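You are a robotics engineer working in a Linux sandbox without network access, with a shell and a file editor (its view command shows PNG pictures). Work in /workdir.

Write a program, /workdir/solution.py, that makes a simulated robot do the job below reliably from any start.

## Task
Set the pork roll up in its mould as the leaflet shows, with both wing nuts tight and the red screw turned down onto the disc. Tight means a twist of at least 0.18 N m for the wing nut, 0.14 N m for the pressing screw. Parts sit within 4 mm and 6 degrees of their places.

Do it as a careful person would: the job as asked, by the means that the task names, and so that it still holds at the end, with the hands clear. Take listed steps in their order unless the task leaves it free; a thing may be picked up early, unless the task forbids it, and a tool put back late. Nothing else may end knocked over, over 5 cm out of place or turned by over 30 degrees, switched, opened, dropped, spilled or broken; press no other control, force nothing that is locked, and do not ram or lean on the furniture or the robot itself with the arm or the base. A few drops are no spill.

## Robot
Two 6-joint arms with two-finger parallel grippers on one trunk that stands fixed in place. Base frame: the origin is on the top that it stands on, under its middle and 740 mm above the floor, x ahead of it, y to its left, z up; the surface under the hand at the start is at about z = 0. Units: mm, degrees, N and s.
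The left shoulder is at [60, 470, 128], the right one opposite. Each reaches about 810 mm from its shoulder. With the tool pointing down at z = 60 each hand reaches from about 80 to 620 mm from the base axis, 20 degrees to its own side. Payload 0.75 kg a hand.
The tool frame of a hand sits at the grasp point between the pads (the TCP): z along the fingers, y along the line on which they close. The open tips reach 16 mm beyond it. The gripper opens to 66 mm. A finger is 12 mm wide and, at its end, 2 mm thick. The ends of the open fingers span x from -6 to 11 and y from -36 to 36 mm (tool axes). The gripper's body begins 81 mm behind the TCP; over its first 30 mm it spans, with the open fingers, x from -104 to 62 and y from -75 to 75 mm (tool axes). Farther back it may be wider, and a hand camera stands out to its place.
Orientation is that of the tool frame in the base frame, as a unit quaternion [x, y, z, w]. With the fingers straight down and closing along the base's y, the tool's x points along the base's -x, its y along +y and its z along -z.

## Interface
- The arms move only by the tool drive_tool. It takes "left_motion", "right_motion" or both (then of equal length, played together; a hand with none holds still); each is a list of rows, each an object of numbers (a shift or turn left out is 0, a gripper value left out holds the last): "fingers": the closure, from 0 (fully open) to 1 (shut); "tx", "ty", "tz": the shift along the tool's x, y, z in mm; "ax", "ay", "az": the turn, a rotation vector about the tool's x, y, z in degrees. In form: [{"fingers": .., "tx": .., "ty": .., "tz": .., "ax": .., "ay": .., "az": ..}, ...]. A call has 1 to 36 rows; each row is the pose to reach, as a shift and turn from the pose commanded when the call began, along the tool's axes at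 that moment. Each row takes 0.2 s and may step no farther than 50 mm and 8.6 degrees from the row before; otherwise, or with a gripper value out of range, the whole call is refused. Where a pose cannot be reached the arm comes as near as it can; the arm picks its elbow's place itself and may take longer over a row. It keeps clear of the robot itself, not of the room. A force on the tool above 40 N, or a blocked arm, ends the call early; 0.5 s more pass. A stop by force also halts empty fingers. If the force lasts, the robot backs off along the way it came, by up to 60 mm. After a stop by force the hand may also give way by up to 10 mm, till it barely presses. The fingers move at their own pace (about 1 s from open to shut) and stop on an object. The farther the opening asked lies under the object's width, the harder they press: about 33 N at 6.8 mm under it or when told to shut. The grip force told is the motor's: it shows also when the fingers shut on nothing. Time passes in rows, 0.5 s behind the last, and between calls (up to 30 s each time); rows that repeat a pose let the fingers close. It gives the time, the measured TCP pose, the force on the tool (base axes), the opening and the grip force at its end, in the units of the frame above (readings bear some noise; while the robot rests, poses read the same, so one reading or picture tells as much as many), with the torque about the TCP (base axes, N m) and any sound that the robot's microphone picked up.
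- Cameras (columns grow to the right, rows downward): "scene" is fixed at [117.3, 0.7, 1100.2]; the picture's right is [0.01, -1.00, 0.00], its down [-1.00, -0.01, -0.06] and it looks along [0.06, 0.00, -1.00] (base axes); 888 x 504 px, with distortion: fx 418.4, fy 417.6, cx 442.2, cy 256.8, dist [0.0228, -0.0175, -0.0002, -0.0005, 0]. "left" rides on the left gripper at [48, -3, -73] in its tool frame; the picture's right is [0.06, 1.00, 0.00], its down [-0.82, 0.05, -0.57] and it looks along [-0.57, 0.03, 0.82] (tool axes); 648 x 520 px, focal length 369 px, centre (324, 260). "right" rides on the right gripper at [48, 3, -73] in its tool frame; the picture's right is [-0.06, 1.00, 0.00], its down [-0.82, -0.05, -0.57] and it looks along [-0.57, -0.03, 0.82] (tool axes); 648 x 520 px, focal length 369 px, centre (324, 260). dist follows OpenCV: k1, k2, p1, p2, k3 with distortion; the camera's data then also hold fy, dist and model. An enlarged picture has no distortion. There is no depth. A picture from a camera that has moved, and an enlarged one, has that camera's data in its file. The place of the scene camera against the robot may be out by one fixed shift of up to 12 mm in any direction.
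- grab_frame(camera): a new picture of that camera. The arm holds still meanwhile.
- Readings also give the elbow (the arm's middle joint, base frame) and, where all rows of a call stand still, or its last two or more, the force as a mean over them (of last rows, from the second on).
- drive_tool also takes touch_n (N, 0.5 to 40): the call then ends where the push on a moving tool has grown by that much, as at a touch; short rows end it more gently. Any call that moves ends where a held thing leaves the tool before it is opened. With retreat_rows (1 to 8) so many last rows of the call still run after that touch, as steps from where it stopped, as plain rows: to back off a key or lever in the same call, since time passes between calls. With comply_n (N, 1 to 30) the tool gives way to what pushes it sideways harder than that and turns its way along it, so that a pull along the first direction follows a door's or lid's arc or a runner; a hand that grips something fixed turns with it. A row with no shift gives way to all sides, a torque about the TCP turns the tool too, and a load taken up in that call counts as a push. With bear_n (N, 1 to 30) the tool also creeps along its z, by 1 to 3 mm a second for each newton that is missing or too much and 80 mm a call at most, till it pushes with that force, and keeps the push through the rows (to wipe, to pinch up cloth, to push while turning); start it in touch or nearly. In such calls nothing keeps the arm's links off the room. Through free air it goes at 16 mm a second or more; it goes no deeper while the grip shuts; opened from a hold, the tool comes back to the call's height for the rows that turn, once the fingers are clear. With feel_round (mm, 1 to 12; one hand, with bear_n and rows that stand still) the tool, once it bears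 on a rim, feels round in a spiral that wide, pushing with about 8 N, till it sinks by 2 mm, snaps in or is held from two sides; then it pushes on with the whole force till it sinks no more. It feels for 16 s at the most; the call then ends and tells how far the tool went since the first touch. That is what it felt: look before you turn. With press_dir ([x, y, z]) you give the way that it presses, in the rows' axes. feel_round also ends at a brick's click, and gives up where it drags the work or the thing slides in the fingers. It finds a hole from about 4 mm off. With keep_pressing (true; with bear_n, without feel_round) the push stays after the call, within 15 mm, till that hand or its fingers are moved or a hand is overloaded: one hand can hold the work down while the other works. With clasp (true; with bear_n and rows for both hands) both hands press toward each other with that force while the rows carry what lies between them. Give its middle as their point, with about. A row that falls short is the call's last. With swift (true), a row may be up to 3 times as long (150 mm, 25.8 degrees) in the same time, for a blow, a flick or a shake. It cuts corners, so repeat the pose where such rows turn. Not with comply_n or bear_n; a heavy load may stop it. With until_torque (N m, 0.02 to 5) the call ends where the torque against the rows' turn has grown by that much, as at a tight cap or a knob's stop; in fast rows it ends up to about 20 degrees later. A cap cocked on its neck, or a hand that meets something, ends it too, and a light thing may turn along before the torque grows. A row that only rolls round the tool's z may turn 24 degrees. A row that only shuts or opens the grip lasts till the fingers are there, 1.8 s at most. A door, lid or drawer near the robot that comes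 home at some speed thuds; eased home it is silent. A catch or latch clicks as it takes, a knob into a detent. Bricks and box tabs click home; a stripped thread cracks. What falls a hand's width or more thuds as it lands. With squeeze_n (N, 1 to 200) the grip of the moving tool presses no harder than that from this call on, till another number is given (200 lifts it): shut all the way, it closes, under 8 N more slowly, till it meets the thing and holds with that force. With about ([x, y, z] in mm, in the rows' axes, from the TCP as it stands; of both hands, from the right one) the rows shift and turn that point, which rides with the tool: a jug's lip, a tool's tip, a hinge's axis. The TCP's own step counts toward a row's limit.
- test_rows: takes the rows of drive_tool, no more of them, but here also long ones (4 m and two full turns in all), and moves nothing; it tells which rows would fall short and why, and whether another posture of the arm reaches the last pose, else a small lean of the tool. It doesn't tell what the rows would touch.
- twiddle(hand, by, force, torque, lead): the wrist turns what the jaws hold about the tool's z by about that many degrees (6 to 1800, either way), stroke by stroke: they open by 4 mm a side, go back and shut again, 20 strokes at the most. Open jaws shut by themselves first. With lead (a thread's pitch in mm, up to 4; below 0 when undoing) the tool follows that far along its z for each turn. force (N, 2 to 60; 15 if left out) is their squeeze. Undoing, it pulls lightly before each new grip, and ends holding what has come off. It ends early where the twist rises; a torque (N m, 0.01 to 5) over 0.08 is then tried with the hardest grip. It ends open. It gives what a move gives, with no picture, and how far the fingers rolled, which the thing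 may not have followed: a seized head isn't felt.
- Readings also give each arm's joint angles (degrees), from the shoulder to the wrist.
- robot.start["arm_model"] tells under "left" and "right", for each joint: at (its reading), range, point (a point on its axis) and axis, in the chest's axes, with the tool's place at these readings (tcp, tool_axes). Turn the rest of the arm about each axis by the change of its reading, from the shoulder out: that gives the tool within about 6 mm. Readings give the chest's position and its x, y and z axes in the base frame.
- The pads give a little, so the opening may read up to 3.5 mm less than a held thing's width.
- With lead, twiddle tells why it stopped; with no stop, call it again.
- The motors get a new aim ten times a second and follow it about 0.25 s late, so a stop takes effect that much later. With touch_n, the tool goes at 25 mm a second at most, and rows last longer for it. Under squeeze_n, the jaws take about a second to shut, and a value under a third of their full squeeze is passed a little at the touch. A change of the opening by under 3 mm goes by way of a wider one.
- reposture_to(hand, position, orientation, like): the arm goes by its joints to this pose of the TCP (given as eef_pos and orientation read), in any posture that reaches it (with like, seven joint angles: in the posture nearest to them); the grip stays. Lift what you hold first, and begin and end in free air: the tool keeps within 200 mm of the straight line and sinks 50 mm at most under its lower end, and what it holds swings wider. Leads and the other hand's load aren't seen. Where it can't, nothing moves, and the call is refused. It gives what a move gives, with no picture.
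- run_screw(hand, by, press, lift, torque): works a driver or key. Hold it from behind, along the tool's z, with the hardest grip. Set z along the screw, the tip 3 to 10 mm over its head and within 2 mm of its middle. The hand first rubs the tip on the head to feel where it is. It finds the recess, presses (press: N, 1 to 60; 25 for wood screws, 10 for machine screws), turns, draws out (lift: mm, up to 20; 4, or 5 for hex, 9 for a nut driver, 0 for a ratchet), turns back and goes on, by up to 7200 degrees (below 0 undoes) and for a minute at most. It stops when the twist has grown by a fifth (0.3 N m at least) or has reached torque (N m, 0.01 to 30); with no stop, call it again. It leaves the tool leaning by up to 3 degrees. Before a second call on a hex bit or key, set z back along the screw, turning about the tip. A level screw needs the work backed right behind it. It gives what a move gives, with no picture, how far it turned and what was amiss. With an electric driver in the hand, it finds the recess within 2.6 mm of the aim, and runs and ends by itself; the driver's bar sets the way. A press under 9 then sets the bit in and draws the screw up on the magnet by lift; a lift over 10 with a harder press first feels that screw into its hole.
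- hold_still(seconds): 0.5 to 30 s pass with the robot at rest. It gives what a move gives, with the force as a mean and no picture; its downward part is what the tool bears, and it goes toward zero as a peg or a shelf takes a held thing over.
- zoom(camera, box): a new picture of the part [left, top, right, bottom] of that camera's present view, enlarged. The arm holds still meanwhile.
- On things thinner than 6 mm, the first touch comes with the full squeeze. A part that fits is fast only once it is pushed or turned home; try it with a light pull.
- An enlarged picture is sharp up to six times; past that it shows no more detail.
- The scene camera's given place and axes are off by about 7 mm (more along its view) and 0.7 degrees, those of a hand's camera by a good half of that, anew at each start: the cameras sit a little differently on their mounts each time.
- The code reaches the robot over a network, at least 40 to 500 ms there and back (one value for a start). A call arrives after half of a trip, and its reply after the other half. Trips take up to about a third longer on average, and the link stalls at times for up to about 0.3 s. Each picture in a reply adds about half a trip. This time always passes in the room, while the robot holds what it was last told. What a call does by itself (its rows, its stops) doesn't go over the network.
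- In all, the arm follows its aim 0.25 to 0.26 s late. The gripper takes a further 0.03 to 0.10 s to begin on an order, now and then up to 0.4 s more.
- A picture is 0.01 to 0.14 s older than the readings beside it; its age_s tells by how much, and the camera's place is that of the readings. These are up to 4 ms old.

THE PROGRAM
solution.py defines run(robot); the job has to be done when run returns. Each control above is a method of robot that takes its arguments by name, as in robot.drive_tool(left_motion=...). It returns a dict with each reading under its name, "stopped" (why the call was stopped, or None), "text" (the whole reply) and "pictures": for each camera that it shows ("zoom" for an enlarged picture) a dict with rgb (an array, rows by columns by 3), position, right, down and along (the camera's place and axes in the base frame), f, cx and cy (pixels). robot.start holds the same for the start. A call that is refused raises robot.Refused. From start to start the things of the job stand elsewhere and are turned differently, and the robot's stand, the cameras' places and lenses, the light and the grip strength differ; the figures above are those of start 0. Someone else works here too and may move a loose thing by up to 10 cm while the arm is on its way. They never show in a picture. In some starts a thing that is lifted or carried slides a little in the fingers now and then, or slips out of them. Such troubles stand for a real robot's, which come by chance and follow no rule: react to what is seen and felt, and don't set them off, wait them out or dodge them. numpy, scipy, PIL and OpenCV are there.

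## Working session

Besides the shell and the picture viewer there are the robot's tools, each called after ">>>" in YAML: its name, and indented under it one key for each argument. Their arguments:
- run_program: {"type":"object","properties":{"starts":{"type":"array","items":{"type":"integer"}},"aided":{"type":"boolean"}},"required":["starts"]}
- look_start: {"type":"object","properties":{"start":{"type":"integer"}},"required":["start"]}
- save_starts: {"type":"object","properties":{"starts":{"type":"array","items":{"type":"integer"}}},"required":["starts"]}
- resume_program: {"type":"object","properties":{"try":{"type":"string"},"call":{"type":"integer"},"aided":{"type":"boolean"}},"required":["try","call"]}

Start 0 reads:
clock: 0.0
left_eef_pos: [332.3, 118.5, 261.9]
left_orientation: [0.003, 1.0, 0.006, -0.004]
left_wrist_force: [-0.5, 0.3, -0.4]
left_ft_torque: [-0.01, 0.0, -0.02]
left_opening: 65.8
left_grasp_force: 0.1
left_joint angles: [52.2, 19.4, 0.0, 56.9, 0.0, 104.5, 51.8]
left_elbow: [155.0, 346.3, 392.5]
right_eef_pos: [366.8, -198.6, 226.0]
right_orientation: [-0.001, 1.0, -0.004, -0.005]
right_wrist_force: [0.1, 0.1, 0.5]
right_ft_torque: [-0.01, -0.03, 0.01]
right_opening: 66.3
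right_grasp_force: 0.0
right_joint angles: [41.5, 10.5, 0.0, 77.0, 0.1, 93.4, 41.3]
right_elbow: [144.6, -395.5, 413.5]
chest position: [-0.0, 0.0, 127.9]
chest axes: [[1.0, -0.0004, 0.0], [0.0004, 1.0, 0.0], [0.0, 0.0, 1.0]]
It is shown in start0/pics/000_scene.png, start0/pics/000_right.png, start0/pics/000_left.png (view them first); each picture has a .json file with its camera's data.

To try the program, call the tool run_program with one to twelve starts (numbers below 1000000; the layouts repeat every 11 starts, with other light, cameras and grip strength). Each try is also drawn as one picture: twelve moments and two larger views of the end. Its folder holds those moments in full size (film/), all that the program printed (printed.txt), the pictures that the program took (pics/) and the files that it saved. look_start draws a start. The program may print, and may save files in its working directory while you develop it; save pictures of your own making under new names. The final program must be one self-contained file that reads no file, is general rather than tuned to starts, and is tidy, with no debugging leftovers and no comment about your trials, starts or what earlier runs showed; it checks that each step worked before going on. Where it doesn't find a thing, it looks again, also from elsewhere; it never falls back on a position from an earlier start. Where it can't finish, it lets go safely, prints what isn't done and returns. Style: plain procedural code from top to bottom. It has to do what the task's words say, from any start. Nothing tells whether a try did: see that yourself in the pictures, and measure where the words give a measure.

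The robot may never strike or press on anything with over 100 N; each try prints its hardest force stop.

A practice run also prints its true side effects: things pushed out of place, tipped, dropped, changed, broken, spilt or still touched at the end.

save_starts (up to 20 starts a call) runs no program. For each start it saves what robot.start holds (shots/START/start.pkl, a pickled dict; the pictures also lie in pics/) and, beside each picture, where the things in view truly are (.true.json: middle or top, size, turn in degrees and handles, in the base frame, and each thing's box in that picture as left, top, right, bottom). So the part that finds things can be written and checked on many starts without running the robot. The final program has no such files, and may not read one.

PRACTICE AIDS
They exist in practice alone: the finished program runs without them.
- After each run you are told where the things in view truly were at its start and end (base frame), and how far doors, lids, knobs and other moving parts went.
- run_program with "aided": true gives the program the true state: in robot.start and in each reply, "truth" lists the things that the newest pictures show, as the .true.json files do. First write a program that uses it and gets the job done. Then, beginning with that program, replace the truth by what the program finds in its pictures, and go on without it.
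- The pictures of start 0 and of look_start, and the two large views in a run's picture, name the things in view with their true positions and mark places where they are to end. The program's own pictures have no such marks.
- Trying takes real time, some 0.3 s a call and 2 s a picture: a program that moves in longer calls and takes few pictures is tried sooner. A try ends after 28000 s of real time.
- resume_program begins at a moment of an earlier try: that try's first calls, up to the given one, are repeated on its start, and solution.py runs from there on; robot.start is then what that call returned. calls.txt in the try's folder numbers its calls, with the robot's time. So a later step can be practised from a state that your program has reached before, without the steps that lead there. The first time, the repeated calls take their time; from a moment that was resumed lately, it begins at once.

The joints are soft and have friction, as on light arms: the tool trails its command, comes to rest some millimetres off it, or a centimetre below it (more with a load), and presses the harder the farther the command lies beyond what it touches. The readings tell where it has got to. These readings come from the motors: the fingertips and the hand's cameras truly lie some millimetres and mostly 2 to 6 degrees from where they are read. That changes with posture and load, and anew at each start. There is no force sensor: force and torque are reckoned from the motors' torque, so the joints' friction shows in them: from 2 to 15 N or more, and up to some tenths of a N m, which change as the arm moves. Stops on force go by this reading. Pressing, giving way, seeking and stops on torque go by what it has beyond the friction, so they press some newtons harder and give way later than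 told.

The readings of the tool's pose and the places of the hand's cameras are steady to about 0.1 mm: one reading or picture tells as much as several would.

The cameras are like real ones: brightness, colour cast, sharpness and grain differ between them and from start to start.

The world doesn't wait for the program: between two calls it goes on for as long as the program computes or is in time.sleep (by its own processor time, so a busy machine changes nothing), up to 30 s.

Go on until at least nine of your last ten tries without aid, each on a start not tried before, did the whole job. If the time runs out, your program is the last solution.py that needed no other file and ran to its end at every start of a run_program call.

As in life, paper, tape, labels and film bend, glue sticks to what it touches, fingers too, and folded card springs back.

```bash
cd /workdir; ls -laR . | head -50; cat start0/pics/*.json; nproc; free -g; python3 -V
```

```text
.:
total 16
drwxr-xr-x  4 agent agent 4096 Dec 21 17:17 .
drwxr-xr-x 22 root  root  4096 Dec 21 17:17 ..
drwxr-xr-x  2 agent agent 4096 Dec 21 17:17 pics
drwxr-xr-x  3 agent agent 4096 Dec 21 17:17 start0

./pics:
total 8
drwxr-xr-x 2 agent agent 4096 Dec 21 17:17 .
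drwxr-xr-x 4 agent agent 4096 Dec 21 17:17 ..

./start0:
total 12
drwxr-xr-x 3 agent agent 4096 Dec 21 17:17 .
drwxr-xr-x 4 agent agent 4096 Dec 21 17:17 ..
drwxr-xr-x 2 agent agent 4096 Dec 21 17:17 pics

./start0/pics:
total 1220
drwxr-xr-x 2 agent agent   4096 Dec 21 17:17 .
drwxr-xr-x 3 agent agent   4096 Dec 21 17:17 ..
-rw-r--r-- 1 agent agent    194 Jan  1  1970 000_left.json
-rw-r--r-- 1 agent agent 376704 Jan  1  1970 000_left.png
-rw-r--r-- 1 agent agent    198 Jan  1  1970 000_right.json
-rw-r--r-- 1 agent agent 343110 Jan  1  1970 000_right.png
-rw-r--r-- 1 agent agent    269 Jan  1  1970 000_scene.json
-rw-r--r-- 1 agent agent 506115 Jan  1  1970 000_scene.png
{"position": [286.4, 114.6, 335.7], "right": [-0.055, 0.9984, 0.0137], "down": [0.8221, 0.0375, 0.5681], "along": [0.5667, 0.0425, -0.8229], "f": 368.8, "cx": 324.0, "cy": 260.0, "age_s": 0.045}{"position": [319.4, -195.1, 299.5], "right": [0.0554, 0.9984, -0.0087], "down": [0.8232, -0.0408, 0.5663], "along": [0.5651, -0.0386, -0.8241], "f": 368.8, "cx": 324.0, "cy": 260.0, "age_s": 0.038}{"position": [117.3, 0.7, 1100.2], "right": [0.005, -1.0, 0.0], "down": [-0.9984, -0.005, -0.0565], "along": [0.0565, 0.0003, -0.9984], "f": 418.4, "cx": 442.2, "cy": 256.8, "fy": 417.6, "dist": [0.0228, -0.0175, -0.0002, -0.0005, 0], "model": "radial", "age_s": 0.095}2
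               total        used        free      shared  buff/cache   available
Mem:               3           0           3           0           0           3
Swap:              0           0           0
Python 3.13.15
```

View /workdir/start0/pics/000_scene.png

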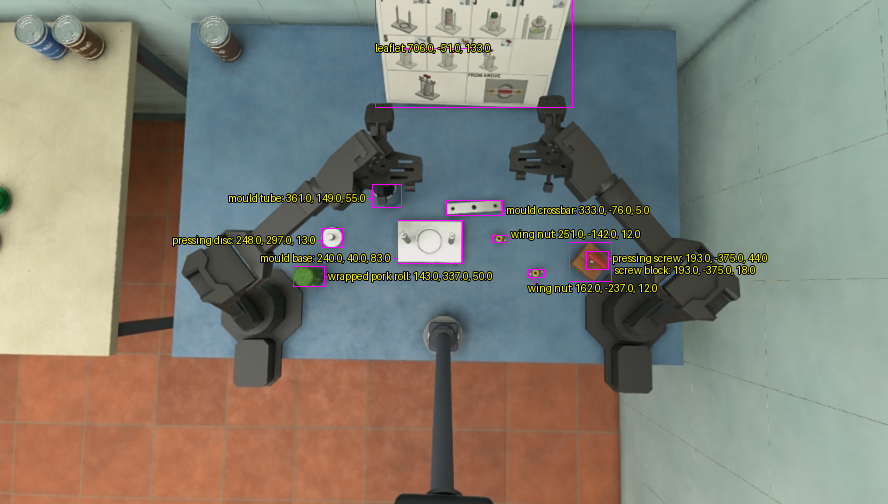

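View /workdir/start0/pics/000_right.png

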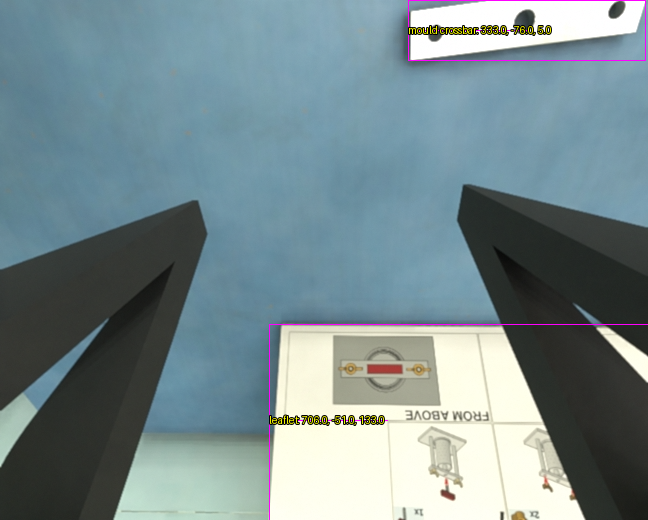

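View /workdir/start0/pics/000_left.png

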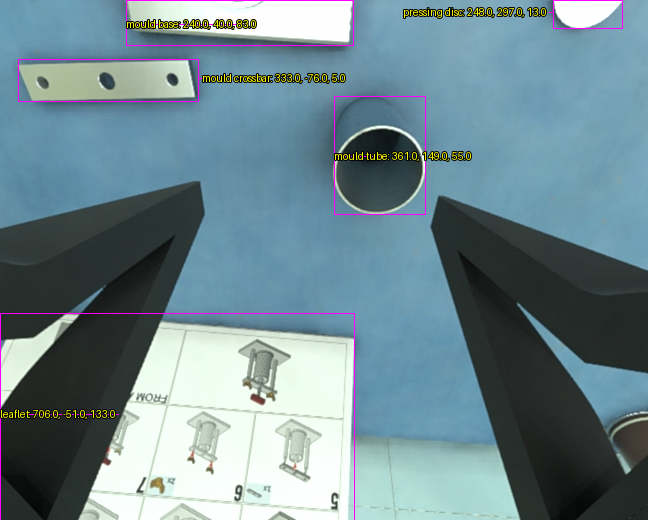

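>>> save_starts:
  starts: [0,1,2,3,4,5,6,7,8,9,10,11,12,13,14,15,16,17,18,19]

```text
shots/0: start.pkl, pics/000_scene.true.json, pics/000_right.true.json, pics/000_left.true.json
shots/1: start.pkl, pics/000_scene.true.json, pics/000_right.true.json, pics/000_left.true.json
shots/2: start.pkl, pics/000_scene.true.json, pics/000_right.true.json, pics/000_left.true.json
shots/3: start.pkl, pics/000_scene.true.json, pics/000_right.true.json, pics/000_left.true.json
shots/4: start.pkl, pics/000_scene.true.json, pics/000_right.true.json, pics/000_left.true.json
shots/5: start.pkl, pics/000_scene.true.json, pics/000_right.true.json, pics/000_left.true.json
shots/6: start.pkl, pics/000_scene.true.json, pics/000_right.true.json, pics/000_left.true.json
shots/7: start.pkl, pics/000_scene.true.json, pics/000_right.true.json, pics/000_left.true.json
shots/8: start.pkl, pics/000_scene.true.json, pics/000_right.true.json, pics/000_left.true.json
shots/9: start.pkl, pics/000_scene.true.json, pics/000_right.true.json, pics/000_left.true.json
shots/10: start.pkl, pics/000_scene.true.json, pics/000_right.true.json, pics/000_left.true.json
shots/11: start.pkl, pics/000_scene.true.json, pics/000_right.true.json, pics/000_left.true.json
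shots/12: start.pkl, pics/000_scene.true.json, pics/000_right.true.json, pics/000_left.true.json
shots/13: start.pkl, pics/000_scene.true.json, pics/000_right.true.json, pics/000_left.true.json
shots/14: start.pkl, pics/000_scene.true.json, pics/000_right.true.json, pics/000_left.true.json
shots/15: start.pkl, pics/000_scene.true.json, pics/000_right.true.json, pics/000_left.true.json
shots/16: start.pkl, pics/000_scene.true.json, pics/000_right.true.json, pics/000_left.true.json
shots/17: start.pkl, pics/000_scene.true.json, pics/000_right.true.json, pics/000_left.true.json
shots/18: start.pkl, pics/000_scene.true.json, pics/000_right.true.json, pics/000_left.true.json
shots/19: start.pkl, pics/000_scene.true.json, pics/000_right.true.json, pics/000_left.true.json
```

```bash
cd /workdir; ls -R shots | head -30; cat shots/0/pics/*scene*.true.json; python3 -c "
import pickle
d=pickle.load(open('shots/0/start.pkl','rb'))
for k,v in d.items():
    if k!='pictures': print(k,':',v)
for k,v in d['pictures'].items(): print(k,{a:(b if a!='rgb' else b.shape) for a,b in v.items()})
"; pip list 2>/dev/null
```

```text
shots:
0
1
10
11
12
13
14
15
16
17
18
19
2
3
4
5
6
7
8
9

shots/0:
pics
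start.pkl

shots/0/pics:
000_left.json
000_left.png
000_left.true.json
{"time_s": 0.0, "things": [{"name": "mould tube", "centre": [361.0, 149.0, 55.0], "size": [59.0, 59.0, 110.0], "yaw": -126.0, "tilt": 0, "foot_top_z": [0.0, 110.0], "box": [372, 184, 401, 207]}, {"name": "wrapped pork roll", "centre": [143.0, 337.0, 50.0], "size": [50.0, 50.0, 100.0], "yaw": -74.0, "tilt": 0, "foot_top_z": [0.0, 100.0], "box": [293, 266, 324, 286]}, {"name": "pressing disc", "centre": [248.0, 297.0, 13.0], "size": [52.0, 52.0, 26.0], "yaw": -60.0, "tilt": 0, "foot_top_z": [0.0, 27.0], "box": [322, 228, 342, 247]}, {"name": "mould crossbar", "centre": [333.0, -76.0, 5.0], "size": [144.0, 28.0, 10.0], "yaw": -85.0, "tilt": 0, "foot_top_z": [0.0, 10.0], "box": [446, 200, 502, 215]}, {"name": "wing nut", "centre": [251.0, -142.0, 12.0], "size": [39.0, 18.0, 24.0], "yaw": -112.0, "tilt": 0, "foot_top_z": [0.0, 24.0], "box": [492, 235, 507, 242]}, {"name": "wing nut", "centre": [162.0, -237.0, 12.0], "size": [39.0, 18.0, 24.0], "yaw": -79.0, "tilt": 0, "foot_top_z": [0.0, 24.0], "box": [528, 269, 544, 277]}, {"name": "pressing screw", "centre": [193.0, -375.0, 44.0], "size": [58.0, 15.0, 72.0], "yaw": -128.0, "tilt": 0, "foot_top_z": [8.0, 80.0], "box": [586, 251, 608, 269]}, {"name": "mould base", "centre": [240.0, 40.0, 83.0], "size": [170.0, 110.0, 166.0], "yaw": -90.0, "tilt": 0, "foot_top_z": [0.0, 166.0], "box": [397, 220, 462, 263]}, {"name": "screw block", "centre": [193.0, -375.0, 18.0], "size": [70.0, 70.0, 36.0], "yaw": -128.0, "tilt": 0, "foot_top_z": [0.0, 36.0], "box": [569, 242, 611, 281]}, {"name": "leaflet", "centre": [706.0, -51.0, 133.0], "size": [420.0, 193.0, 265.0], "yaw": -91.0, "tilt": 0, "foot_top_z": [0.0, 265.0], "box": [375, -5, 572, 107]}]}stopped : None
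text : clock: 0.0
left_eef_pos: [332.3, 118.5, 261.9]
left_orientation: [0.003, 1.0, 0.006, -0.004]
left_wrist_force: [-0.5, 0.3, -0.4]
left_ft_torque: [-0.01, 0.0, -0.02]
left_opening: 65.8
left_grasp_force: 0.1
left_joint angles: [52.2, 19.4, 0.0, 56.9, 0.0, 104.5, 51.8]
left_elbow: [155.0, 346.3, 392.5]
right_eef_pos: [366.8, -198.6, 226.0]
right_orientation: [-0.001, 1.0, -0.004, -0.005]
right_wrist_force: [0.1, 0.1, 0.5]
right_ft_torque: [-0.01, -0.03, 0.01]
right_opening: 66.3
right_grasp_force: 0.0
right_joint angles: [41.5, 10.5, 0.0, 77.0, 0.1, 93.4, 41.3]
right_elbow: [144.6, -395.5, 413.5]
chest position: [-0.0, 0.0, 127.9]
chest axes: [[1.0, -0.0004, 0.0], [0.0004, 1.0, 0.0], [0.0, 0.0, 1.0]]
clock : 0.0
left_eef_pos : [332.3, 118.5, 261.9]
left_orientation : [0.003, 1.0, 0.006, -0.004]
left_wrist_force : [-0.5, 0.3, -0.4]
left_ft_torque : [-0.01, 0.0, -0.02]
left_opening : 65.8
left_grasp_force : 0.1
left_joint angles : [52.2, 19.4, 0.0, 56.9, 0.0, 104.5, 51.8]
left_elbow : [155.0, 346.3, 392.5]
right_eef_pos : [366.8, -198.6, 226.0]
right_orientation : [-0.001, 1.0, -0.004, -0.005]
right_wrist_force : [0.1, 0.1, 0.5]
right_ft_torque : [-0.01, -0.03, 0.01]
right_opening : 66.3
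right_grasp_force : 0.0
right_joint angles : [41.5, 10.5, 0.0, 77.0, 0.1, 93.4, 41.3]
right_elbow : [144.6, -395.5, 413.5]
chest position : [-0.0, 0.0, 127.9]
chest axes : [[1.0, -0.0004, 0.0], [0.0004, 1.0, 0.0], [0.0, 0.0, 1.0]]
arm_model : {'left': {'at': [52.23, 19.45, 0.0, 56.93, 0.03, 104.51, 51.83], 'range': [[-175.0, 175.0], [-104.0, 70.0], [0.0, 0.0], [2.0, 178.0], [-175.0, 175.0], [-105.0, 126.0], [-175.0, 175.0]], 'point': [[60.0, 470.0, -48.0], [60.0, 470.0, 0.0], [60.0, 470.0, 0.0], [155.6, 346.6, 263.1], [274.6, 193.0, 310.2], [334.1, 116.2, 333.7], [333.1, 117.4, 229.0]], 'axis': [[0.0, 0.0, -1.0], [0.7905, 0.6125, 0.0], [0.0, 0.0, 0.0], [0.7905, 0.6125, 0.0], [-0.5952, 0.7683, -0.2354], [0.7906, 0.6124, -0.0005], [0.01, -0.0121, 0.9999]], 'slides': [False, False, False, False, False, False, False], 'tcp': [332.2, 118.6, 134.0], 'tool_axes': [[-0.9999, 0.0063, 0.0092], [0.0064, 0.9999, 0.012], [-0.0092, 0.0121, -0.9999]]}, 'right': {'at': [41.48, 10.46, 0.0, 76.97, 0.05, 93.45, 41.27], 'range': [[-175.0, 175.0], [-104.0, 70.0], [0.0, 0.0], [2.0, 178.0], [-175.0, 175.0], [-105.0, 126.0], [-175.0, 175.0]], 'point': [[60.0, -470.0, -48.0], [60.0, -470.0, 0.0], [60.0, -470.0, 0.0], [144.7, -395.1, 284.2], [294.4, -262.8, 293.2], [369.2, -196.6, 297.7], [367.9, -197.6, 193.0]], 'axis': [[0.0, 0.0, 1.0], [-0.6623, 0.7492, 0.0], [0.0, 0.0, 0.0], [-0.6623, 0.7492, 0.0], [0.7484, 0.6617, 0.0448], [-0.6624, 0.7492, 0.0009], [-0.0121, -0.0095, -0.9999]], 'slides': [False, False, False, False, False, False, False], 'tcp': [366.9, -198.5, 98.0], 'tool_axes': [[-0.9999, -0.0028, 0.0113], [-0.0029, 1.0, -0.0095], [-0.0113, -0.0095, -0.9999]]}}
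scene {'position': array([1.1730e+02, 7.0000e-01, 1.1002e+03]), 'right': array([ 0.005, -1.   ,  0.   ]), 'down': array([-0.9984, -0.005 , -0.0565]), 'along': array([ 5.650e-02,  3.000e-04, -9.984e-01]), 'f': 418.4, 'cx': 442.2, 'cy': 256.8, 'fy': 417.6, 'dist': array([ 0.0228, -0.0175, -0.0002, -0.0005,  0.    ]), 'model': 'radial', 'age_s': 0.095, 'rgb': (504, 888, 3)}
right {'position': array([ 319.4, -195.1,  299.5]), 'right': array([ 0.0554,  0.9984, -0.0087]), 'down': array([ 0.8232, -0.0408,  0.5663]), 'along': array([ 0.5651, -0.0386, -0.8241]), 'f': 368.8, 'cx': 324.0, 'cy': 260.0, 'age_s': 0.038, 'rgb': (520, 648, 3)}
left {'position': array([286.4, 114.6, 335.7]), 'right': array([-0.055 ,  0.9984,  0.0137]), 'down': array([0.8221, 0.0375, 0.5681]), 'along': array([ 0.5667,  0.0425, -0.8229]), 'f': 368.8, 'cx': 324.0, 'cy': 260.0, 'age_s': 0.045, 'rgb': (520, 648, 3)}
```

```bash
cd /workdir; python3 -c "
import json
for s in range(20):
    t=json.load(open(f'shots/{s}/pics/000_scene.true.json'))['things']
    print('--',s)
    for x in t: print('   ',x['name'],x['centre'],x['size'],x['yaw'],x['tilt'], {k:v for k,v in x.items() if k not in ('name','centre','size','yaw','tilt','box','foot_top_z')})
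" | head -250; python3 -c "
import numpy, scipy, cv2, PIL; print(numpy.__version__, scipy.__version__, cv2.__version__, PIL.__version__)
try:
    import matplotlib; print('mpl')
except Exception as e: print(e)
"
cat > solution.py <<'E'
from PIL import Image
def run(robot):
    r=robot.zoom(camera='scene',box=[370,0,580,110]); print(r['text'])
    r=robot.zoom(camera='scene',box=[280,170,480,300])
    r=robot.zoom(camera='scene',box=[430,180,630,300])
    r=robot.zoom(camera='right',box=[260,320,560,520])
    r=robot.zoom(camera='left',box=[60,310,360,520])
    print({k:v for k,v in r['pictures']['zoom'].items() if k!='rgb'})
E
```

```text
-- 0
    mould tube [361.0, 149.0, 55.0] [59.0, 59.0, 110.0] -126.0 0 {}
    wrapped pork roll [143.0, 337.0, 50.0] [50.0, 50.0, 100.0] -74.0 0 {}
    pressing disc [248.0, 297.0, 13.0] [52.0, 52.0, 26.0] -60.0 0 {}
    mould crossbar [333.0, -76.0, 5.0] [144.0, 28.0, 10.0] -85.0 0 {}
    wing nut [251.0, -142.0, 12.0] [39.0, 18.0, 24.0] -112.0 0 {}
    wing nut [162.0, -237.0, 12.0] [39.0, 18.0, 24.0] -79.0 0 {}
    pressing screw [193.0, -375.0, 44.0] [58.0, 15.0, 72.0] -128.0 0 {}
    mould base [240.0, 40.0, 83.0] [170.0, 110.0, 166.0] -90.0 0 {}
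    screw block [193.0, -375.0, 18.0] [70.0, 70.0, 36.0] -128.0 0 {}
    leaflet [706.0, -51.0, 133.0] [420.0, 193.0, 265.0] -91.0 0 {}
-- 1
    mould tube [127.0, 236.0, 55.0] [59.0, 59.0, 110.0] -84.0 0 {}
    wrapped pork roll [349.0, 295.0, 50.0] [50.0, 50.0, 100.0] -63.0 0 {}
    pressing disc [217.0, 463.0, 13.0] [52.0, 52.0, 26.0] -72.0 0 {}
    mould crossbar [91.0, -161.0, 5.0] [144.0, 28.0, 10.0] -64.0 0 {}
    wing nut [243.0, -140.0, 12.0] [39.0, 18.0, 24.0] -104.0 0 {}
    wing nut [215.0, -222.0, 12.0] [39.0, 18.0, 24.0] -91.0 0 {}
    pressing screw [366.0, -249.0, 44.0] [58.0, 15.0, 72.0] -112.0 0 {}
    mould base [240.0, 40.0, 83.0] [170.0, 110.0, 166.0] -90.0 0 {}
    screw block [366.0, -249.0, 18.0] [70.0, 70.0, 36.0] -112.0 0 {}
    leaflet [711.0, 171.0, 133.0] [420.0, 193.0, 265.0] -91.0 0 {}
-- 2
    mould tube [319.0, 184.0, 55.0] [59.0, 59.0, 110.0] -108.0 0 {}
    wrapped pork roll [192.0, 337.0, 50.0] [50.0, 50.0, 100.0] -81.0 0 {}
    pressing disc [273.0, 343.0, 13.0] [52.0, 52.0, 26.0] -105.0 0 {}
    mould crossbar [179.0, -195.0, 5.0] [144.0, 28.0, 10.0] -100.0 0 {}
    wing nut [252.0, -103.0, 12.0] [39.0, 18.0, 24.0] -54.0 0 {}
    wing nut [249.0, -283.0, 12.0] [39.0, 18.0, 24.0] -89.0 0 {}
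    pressing screw [336.0, -234.0, 44.0] [58.0, 15.0, 72.0] -94.0 0 {}
    screw block [336.0, -234.0, 18.0] [70.0, 70.0, 36.0] -94.0 0 {}
    mould base [240.0, 40.0, 83.0] [170.0, 110.0, 166.0] -90.0 0 {}
    leaflet [691.0, 83.0, 133.0] [420.0, 193.0, 265.0] -90.0 0 {}
-- 3
    mould tube [131.0, 139.0, 55.0] [59.0, 59.0, 110.0] -92.0 0 {}
    wrapped pork roll [191.0, 346.0, 50.0] [50.0, 50.0, 100.0] -76.0 0 {}
    pressing disc [329.0, 401.0, 13.0] [52.0, 52.0, 26.0] -76.0 0 {}
    mould crossbar [85.0, -59.0, 5.0] [144.0, 28.0, 10.0] -96.0 0 {}
    wing nut [153.0, -152.0, 12.0] [39.0, 18.0, 24.0] -98.0 0 {}
    wing nut [340.0, -181.0, 12.0] [39.0, 18.0, 24.0] -127.0 0 {}
    pressing screw [368.0, -357.0, 44.0] [58.0, 15.0, 72.0] -57.0 0 {}
    mould base [240.0, 40.0, 83.0] [170.0, 110.0, 166.0] -90.0 0 {}
    screw block [368.0, -357.0, 18.0] [70.0, 70.0, 36.0] -57.0 0 {}
    leaflet [712.0, -52.0, 133.0] [420.0, 193.0, 265.0] -89.0 0 {}
-- 4
    mould tube [348.0, 158.0, 55.0] [59.0, 59.0, 110.0] -122.0 0 {}
    wrapped pork roll [145.0, 249.0, 50.0] [50.0, 50.0, 100.0] -92.0 0 {}
    pressing disc [139.0, 352.0, 13.0] [52.0, 52.0, 26.0] -75.0 0 {}
    mould crossbar [131.0, -204.0, 5.0] [144.0, 28.0, 10.0] -70.0 0 {}
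    wing nut [339.0, -206.0, 12.0] [39.0, 18.0, 24.0] -81.0 0 {}
    wing nut [200.0, -354.0, 12.0] [39.0, 18.0, 24.0] -83.0 0 {}
    pressing screw [314.0, -455.0, 44.0] [58.0, 15.0, 72.0] -117.0 0 {}
    mould base [240.0, -60.0, 83.0] [170.0, 110.0, 166.0] -90.0 0 {}
    screw block [314.0, -455.0, 18.0] [70.0, 70.0, 36.0] -117.0 0 {}
    leaflet [698.0, -21.0, 133.0] [420.0, 193.0, 265.0] -85.0 0 {}
-- 5
    mould tube [312.0, 210.0, 55.0] [59.0, 59.0, 110.0] -71.0 0 {}
    wrapped pork roll [100.0, 301.0, 50.0] [50.0, 50.0, 100.0] -77.0 0 {}
    pressing disc [322.0, 395.0, 13.0] [52.0, 52.0, 26.0] -72.0 0 {}
    mould crossbar [162.0, -197.0, 5.0] [144.0, 28.0, 10.0] -116.0 0 {}
    wing nut [330.0, -152.0, 12.0] [39.0, 18.0, 24.0] -109.0 0 {}
    wing nut [365.0, -239.0, 12.0] [39.0, 18.0, 24.0] -106.0 0 {}
    pressing screw [262.0, -351.0, 44.0] [58.0, 15.0, 72.0] -93.0 0 {}
    mould base [240.0, 40.0, 83.0] [170.0, 110.0, 166.0] -90.0 0 {}
    screw block [262.0, -351.0, 18.0] [70.0, 70.0, 36.0] -93.0 0 {}
    leaflet [676.0, -62.0, 133.0] [420.0, 193.0, 265.0] -99.0 0 {}
-- 6
    mould tube [144.0, 241.0, 55.0] [59.0, 59.0, 110.0] -126.0 0 {}
    wrapped pork roll [323.0, 215.0, 50.0] [50.0, 50.0, 100.0] -94.0 0 {}
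    pressing disc [223.0, 373.0, 13.0] [52.0, 52.0, 26.0] -86.0 0 {}
    mould crossbar [197.0, -195.0, 5.0] [144.0, 28.0, 10.0] -93.0 0 {}
    wing nut [145.0, -97.0, 12.0] [39.0, 18.0, 24.0] -68.0 0 {}
    wing nut [288.0, -164.0, 12.0] [39.0, 18.0, 24.0] -104.0 0 {}
    pressing screw [263.0, -372.0, 44.0] [58.0, 15.0, 72.0] -130.0 0 {}
    mould base [240.0, 40.0, 83.0] [170.0, 110.0, 166.0] -90.0 0 {}
    screw block [263.0, -372.0, 18.0] [70.0, 70.0, 36.0] -130.0 0 {}
    leaflet [671.0, 141.0, 133.0] [420.0, 193.0, 265.0] -87.0 0 {}
-- 7
    mould tube [183.0, 245.0, 55.0] [59.0, 59.0, 110.0] -86.0 0 {}
    wrapped pork roll [135.0, 340.0, 50.0] [50.0, 50.0, 100.0] -125.0 0 {}
    pressing disc [330.0, 458.0, 13.0] [52.0, 52.0, 26.0] -72.0 0 {}
    mould crossbar [117.0, -96.0, 5.0] [144.0, 28.0, 10.0] -82.0 0 {}
    wing nut [348.0, -41.0, 12.0] [39.0, 18.0, 24.0] -98.0 0 {}
    wing nut [294.0, -255.0, 12.0] [39.0, 18.0, 24.0] -79.0 0 {}
    pressing screw [167.0, -222.0, 44.0] [58.0, 15.0, 72.0] -90.0 0 {}
    mould base [240.0, 40.0, 83.0] [170.0, 110.0, 166.0] -90.0 0 {}
    screw block [167.0, -222.0, 18.0] [70.0, 70.0, 36.0] -90.0 0 {}
    leaflet [688.0, -15.0, 133.0] [420.0, 193.0, 265.0] -89.0 0 {}
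-- 8
    mould tube [347.0, 191.0, 55.0] [59.0, 59.0, 110.0] -100.0 0 {}
    wrapped pork roll [155.0, 209.0, 50.0] [50.0, 50.0, 100.0] -103.0 0 {}
    pressing disc [183.0, 352.0, 13.0] [52.0, 52.0, 26.0] -52.0 0 {}
    mould crossbar [129.0, -119.0, 5.0] [144.0, 28.0, 10.0] -113.0 0 {}
    wing nut [317.0, -93.0, 12.0] [39.0, 18.0, 24.0] -81.0 0 {}
    wing nut [299.0, -223.0, 12.0] [39.0, 18.0, 24.0] -68.0 0 {}
    pressing screw [134.0, -259.0, 44.0] [58.0, 15.0, 72.0] -62.0 0 {}
    mould base [240.0, 40.0, 83.0] [170.0, 110.0, 166.0] -90.0 0 {}
    screw block [134.0, -259.0, 18.0] [70.0, 70.0, 36.0] -62.0 0 {}
    leaflet [679.0, 108.0, 133.0] [420.0, 193.0, 265.0] -81.0 0 {}
-- 9
    mould tube [215.0, 201.0, 55.0] [59.0, 59.0, 110.0] -116.0 0 {}
    wrapped pork roll [95.0, 298.0, 50.0] [50.0, 50.0, 100.0] -125.0 0 {}
    pressing disc [219.0, 327.0, 13.0] [52.0, 52.0, 26.0] -90.0 0 {}
    mould crossbar [164.0, -129.0, 5.0] [144.0, 28.0, 10.0] -57.0 0 {}
    wing nut [312.0, -129.0, 12.0] [39.0, 18.0, 24.0] -94.0 0 {}
    wing nut [344.0, -225.0, 12.0] [39.0, 18.0, 24.0] -64.0 0 {}
    pressing screw [246.0, -320.0, 44.0] [58.0, 15.0, 72.0] -103.0 0 {}
    mould base [240.0, 40.0, 83.0] [170.0, 110.0, 166.0] -90.0 0 {}
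    screw block [246.0, -320.0, 18.0] [70.0, 70.0, 36.0] -103.0 0 {}
    leaflet [668.0, 85.0, 133.0] [420.0, 193.0, 265.0] -84.0 0 {}
-- 10
    mould tube [235.0, 260.0, 55.0] [59.0, 59.0, 110.0] -88.0 0 {}
    wrapped pork roll [120.0, 316.0, 50.0] [50.0, 50.0, 100.0] -75.0 0 {}
    pressing disc [311.0, 422.0, 13.0] [52.0, 52.0, 26.0] -99.0 0 {}
    mould crossbar [157.0, -157.0, 5.0] [144.0, 28.0, 10.0] -61.0 0 {}
    wing nut [358.0, -136.0, 12.0] [39.0, 18.0, 24.0] -76.0 0 {}
    wing nut [269.0, -161.0, 12.0] [39.0, 18.0, 24.0] -77.0 0 {}
    pressing screw [178.0, -370.0, 44.0] [58.0, 15.0, 72.0] -63.0 0 {}
    screw block [178.0, -370.0, 18.0] [70.0, 70.0, 36.0] -63.0 0 {}
    mould base [240.0, 40.0, 83.0] [170.0, 110.0, 166.0] -90.0 0 {}
    leaflet [707.0, 24.0, 133.0] [420.0, 193.0, 265.0] -89.0 0 {}
-- 11
    mould tube [361.0, 149.0, 55.0] [59.0, 59.0, 110.0] -126.0 0 {}
    wrapped pork roll [143.0, 337.0, 50.0] [50.0, 50.0, 100.0] -74.0 0 {}
    pressing disc [248.0, 297.0, 13.0] [52.0, 52.0, 26.0] -60.0 0 {}
    mould crossbar [333.0, -76.0, 5.0] [144.0, 28.0, 10.0] -85.0 0 {}
    wing nut [251.0, -142.0, 12.0] [39.0, 18.0, 24.0] -112.0 0 {}
    wing nut [162.0, -237.0, 12.0] [39.0, 18.0, 24.0] -79.0 0 {}
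    pressing screw [193.0, -375.0, 44.0] [58.0, 15.0, 72.0] -128.0 0 {}
    mould base [240.0, 40.0, 83.0] [170.0, 110.0, 166.0] -90.0 0 {}
    screw block [193.0, -375.0, 18.0] [70.0, 70.0, 36.0] -128.0 0 {}
    leaflet [706.0, -51.0, 133.0] [420.0, 193.0, 265.0] -91.0 0 {}
-- 12
    mould tube [127.0, 236.0, 55.0] [59.0, 59.0, 110.0] -84.0 0 {}
    wrapped pork roll [349.0, 295.0, 50.0] [50.0, 50.0, 100.0] -63.0 0 {}
    pressing disc [217.0, 463.0, 13.0] [52.0, 52.0, 26.0] -72.0 0 {}
    mould crossbar [91.0, -161.0, 5.0] [144.0, 28.0, 10.0] -64.0 0 {}
    wing nut [243.0, -140.0, 12.0] [39.0, 18.0, 24.0] -104.0 0 {}
    wing nut [215.0, -222.0, 12.0] [39.0, 18.0, 24.0] -91.0 0 {}
    pressing screw [366.0, -249.0, 44.0] [58.0, 15.0, 72.0] -112.0 0 {}
    mould base [240.0, 40.0, 83.0] [170.0, 110.0, 166.0] -90.0 0 {}
    screw block [366.0, -249.0, 18.0] [70.0, 70.0, 36.0] -112.0 0 {}
-- 13
    mould tube [319.0, 184.0, 55.0] [59.0, 59.0, 110.0] -108.0 0 {}
    wrapped pork roll [192.0, 337.0, 50.0] [50.0, 50.0, 100.0] -81.0 0 {}
    pressing disc [273.0, 343.0, 13.0] [52.0, 52.0, 26.0] -105.0 0 {}
    mould crossbar [179.0, -195.0, 5.0] [144.0, 28.0, 10.0] -100.0 0 {}
    wing nut [252.0, -103.0, 12.0] [39.0, 18.0, 24.0] -54.0 0 {}
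    wing nut [249.0, -283.0, 12.0] [39.0, 18.0, 24.0] -89.0 0 {}
    pressing screw [336.0, -234.0, 44.0] [58.0, 15.0, 72.0] -94.0 0 {}
    screw block [336.0, -234.0, 18.0] [70.0, 70.0, 36.0] -94.0 0 {}
    mould base [240.0, 40.0, 83.0] [170.0, 110.0, 166.0] -90.0 0 {}
    leaflet [691.0, 83.0, 133.0] [420.0, 193.0, 265.0] -90.0 0 {}
-- 14
    mould tube [131.0, 139.0, 55.0] [59.0, 59.0, 110.0] -92.0 0 {}
    wrapped pork roll [191.0, 346.0, 50.0] [50.0, 50.0, 100.0] -76.0 0 {}
    pressing disc [329.0, 401.0, 13.0] [52.0, 52.0, 26.0] -76.0 0 {}
    mould crossbar [85.0, -59.0, 5.0] [144.0, 28.0, 10.0] -96.0 0 {}
    wing nut [153.0, -152.0, 12.0] [39.0, 18.0, 24.0] -98.0 0 {}
    wing nut [340.0, -180.0, 12.0] [39.0, 18.0, 24.0] -127.0 0 {}
    pressing screw [368.0, -357.0, 44.0] [58.0, 15.0, 72.0] -57.0 0 {}
    mould base [240.0, 40.0, 83.0] [170.0, 110.0, 166.0] -90.0 0 {}
    screw block [368.0, -357.0, 18.0] [70.0, 70.0, 36.0] -57.0 0 {}
    leaflet [712.0, -52.0, 133.0] [420.0, 193.0, 265.0] -89.0 0 {}
-- 15
    mould tube [348.0, 158.0, 55.0] [59.0, 59.0, 110.0] -122.0 0 {}
    wrapped pork roll [145.0, 249.0, 50.0] [50.0, 50.0, 100.0] -92.0 0 {}
    pressing disc [139.0, 352.0, 13.0] [52.0, 52.0, 26.0] -75.0 0 {}
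    mould crossbar [131.0, -204.0, 5.0] [144.0, 28.0, 10.0] -70.0 0 {}
    wing nut [339.0, -206.0, 12.0] [39.0, 18.0, 24.0] -81.0 0 {}
    wing nut [200.0, -354.0, 12.0] [39.0, 18.0, 24.0] -83.0 0 {}
    pressing screw [314.0, -455.0, 44.0] [58.0, 15.0, 72.0] -117.0 0 {}
    mould base [240.0, -60.0, 83.0] [170.0, 110.0, 166.0] -90.0 0 {}
    screw block [314.0, -455.0, 18.0] [70.0, 70.0, 36.0] -117.0 0 {}
    leaflet [698.0, -21.0, 133.0] [420.0, 193.0, 265.0] -85.0 0 {}
-- 16
    mould tube [312.0, 210.0, 55.0] [59.0, 59.0, 110.0] -71.0 0 {}
    wrapped pork roll [100.0, 301.0, 50.0] [50.0, 50.0, 100.0] -77.0 0 {}
    pressing disc [322.0, 395.0, 13.0] [52.0, 52.0, 26.0] -72.0 0 {}
    mould crossbar [162.0, -197.0, 5.0] [144.0, 28.0, 10.0] -116.0 0 {}
    wing nut [330.0, -152.0, 12.0] [39.0, 18.0, 24.0] -109.0 0 {}
    wing nut [365.0, -239.0, 12.0] [39.0, 18.0, 24.0] -106.0 0 {}
    pressing screw [262.0, -351.0, 44.0] [58.0, 15.0, 72.0] -93.0 0 {}
    mould base [240.0, 40.0, 83.0] [170.0, 110.0, 166.0] -90.0 0 {}
    screw block [262.0, -351.0, 18.0] [70.0, 70.0, 36.0] -93.0 0 {}
    leaflet [676.0, -62.0, 133.0] [420.0, 193.0, 265.0] -99.0 0 {}
-- 17
    mould tube [144.0, 241.0, 55.0] [59.0, 59.0, 110.0] -126.0 0 {}
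    wrapped pork roll [323.0, 215.0, 50.0] [50.0, 50.0, 100.0] -94.0 0 {}
    pressing disc [223.0, 373.0, 13.0] [52.0, 52.0, 26.0] -86.0 0 {}
    mould crossbar [197.0, -195.0, 5.0] [144.0, 28.0, 10.0] -93.0 0 {}
    wing nut [145.0, -97.0, 12.0] [39.0, 18.0, 24.0] -68.0 0 {}
    wing nut [288.0, -164.0, 12.0] [39.0, 18.0, 24.0] -104.0 0 {}
    pressing screw [263.0, -372.0, 44.0] [58.0, 15.0, 72.0] -130.0 0 {}
    mould base [240.0, 40.0, 83.0] [170.0, 110.0, 166.0] -90.0 0 {}
    leaflet [671.0, 141.0, 133.0] [420.0, 193.0, 265.0] -87.0 0 {}
    screw block [263.0, -372.0, 18.0] [70.0, 70.0, 36.0] -130.0 0 {}
-- 18
    mould tube [183.0, 245.0, 55.0] [59.0, 59.0, 110.0] -86.0 0 {}
    wrapped pork roll [135.0, 340.0, 50.0] [50.0, 50.0, 100.0] -125.0 0 {}
    pressing disc [330.0, 458.0, 13.0] [52.0, 52.0, 26.0] -72.0 0 {}
    mould crossbar [117.0, -96.0, 5.0] [144.0, 28.0, 10.0] -82.0 0 {}
    wing nut [348.0, -41.0, 12.0] [39.0, 18.0, 24.0] -98.0 0 {}
    wing nut [294.0, -255.0, 12.0] [39.0, 18.0, 24.0] -79.0 0 {}
    pressing screw [167.0, -222.0, 44.0] [58.0, 15.0, 72.0] -90.0 0 {}
    mould base [240.0, 40.0, 83.0] [170.0, 110.0, 166.0] -90.0 0 {}
    screw block [167.0, -222.0, 18.0] [70.0, 70.0, 36.0] -90.0 0 {}
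    leaflet [688.0, -15.0, 133.0] [420.0, 193.0, 265.0] -89.0 0 {}
-- 19
    mould tube [347.0, 191.0, 55.0] [59.0, 59.0, 110.0] -100.0 0 {}
    wrapped pork roll [155.0, 209.0, 50.0] [50.0, 50.0, 100.0] -103.0 0 {}
    pressing disc [183.0, 352.0, 13.0] [52.0, 52.0, 26.0] -52.0 0 {}
    mould crossbar [129.0, -119.0, 5.0] [144.0, 28.0, 10.0] -113.0 0 {}
    wing nut [317.0, -93.0, 12.0] [39.0, 18.0, 24.0] -81.0 0 {}
    wing nut [299.0, -223.0, 12.0] [39.0, 18.0, 24.0] -68.0 0 {}
    pressing screw [134.0, -259.0, 44.0] [58.0, 15.0, 72.0] -62.0 0 {}
    mould base [240.0, 40.0, 83.0] [170.0, 110.0, 166.0] -90.0 0 {}
    screw block [134.0, -259.0, 18.0] [70.0, 70.0, 36.0] -62.0 0 {}
    leaflet [679.0, 108.0, 133.0] [420.0, 193.0, 265.0] -81.0 0 {}
2.3.5 1.16.1 4.12.0 12.3.0
No module named 'matplotlib'
```

>>> run_program:
  starts: [0]

```text
start 0: the program ran to its end; ended at 1 s after 5 calls; force stops 0; side effects: none; picture: runs/002_start0/film.png
truly, at the start (base frame, mm): mould tube middle [361.0, 149.0, 55.0], turned -126.0 degrees; wrapped pork roll middle [143.0, 337.0, 50.0], turned -74.0 degrees; pressing disc middle [248.0, 297.0, 13.0], turned -60.0 degrees; mould crossbar middle [333.0, -76.0, 5.0], turned -85.0 degrees; wing nut middle [251.0, -142.0, 12.0], turned -112.0 degrees; wing nut middle [162.0, -237.0, 12.0], turned -79.0 degrees; pressing screw middle [193.0, -375.0, 44.0], turned -128.0 degrees; mould base middle [240.0, 40.0, 83.0], turned -90.0 degrees; screw block middle [193.0, -375.0, 18.0], turned -128.0 degrees; leaflet middle [706.0, -51.0, 133.0], turned -91.0 degrees
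truly, at the end (base frame, mm): mould tube middle [361.0, 149.0, 55.0], turned -126.0 degrees; wrapped pork roll middle [143.0, 337.0, 50.0], turned -74.0 degrees; pressing disc middle [248.0, 297.0, 13.0], turned -60.0 degrees; mould crossbar middle [333.0, -76.0, 5.0], turned -85.0 degrees; wing nut middle [251.0, -142.0, 12.0], turned -112.0 degrees; wing nut middle [162.0, -237.0, 12.0], turned -79.0 degrees; pressing screw middle [193.0, -375.0, 44.0], turned -128.0 degrees; mould base middle [240.0, 40.0, 83.0], turned -90.0 degrees; screw block middle [193.0, -375.0, 18.0], turned -128.0 degrees; leaflet middle [706.0, -51.0, 133.0], turned -91.0 degrees
4.24 times; it has an f, cx and cy of its own
{'position': array([286.3, 114.7, 335.8]), 'right': array([-0.0553,  0.9984,  0.0131]), 'down': array([0.8226, 0.0382, 0.5674]), 'along': array([ 0.566 ,  0.0421, -0.8234]), 'f': 796.7, 'cx': 570.2, 'cy': -41.6, 'age_s': 0.034}
```

```bash
cd /workdir; ls -R runs; cat runs/002_start0/calls.txt; cat runs/002_start0/printed.txt
```

```text
runs:
002_start0

runs/002_start0:
calls.txt
film
film.png
pics
printed.txt
solution.py

runs/002_start0/film:
00_0s.png
01_0s.png
02_0s.png
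03_0s.png
04_0s.png
05_0s.png
06_1s.png
07_1s.png
08_1s.png
09_1s.png
10_1s.png
11_1s.png

runs/002_start0/pics:
000_left.json
000_left.png
000_right.json
000_right.png
000_scene.json
000_scene.png
001_zoom.json
001_zoom.png
002_zoom.json
002_zoom.png
003_zoom.json
003_zoom.png
004_zoom.json
004_zoom.png
005_zoom.json
005_zoom.png
1 0.1 s zoom
2 0.4 s zoom
3 0.7 s zoom
4 1.0 s zoom
5 1.2 s zoom
4.24 times; it has an f, cx and cy of its own
{'position': array([286.3, 114.7, 335.8]), 'right': array([-0.0553,  0.9984,  0.0131]), 'down': array([0.8226, 0.0382, 0.5674]), 'along': array([ 0.566 ,  0.0421, -0.8234]), 'f': 796.7, 'cx': 570.2, 'cy': -41.6, 'age_s': 0.034}
```

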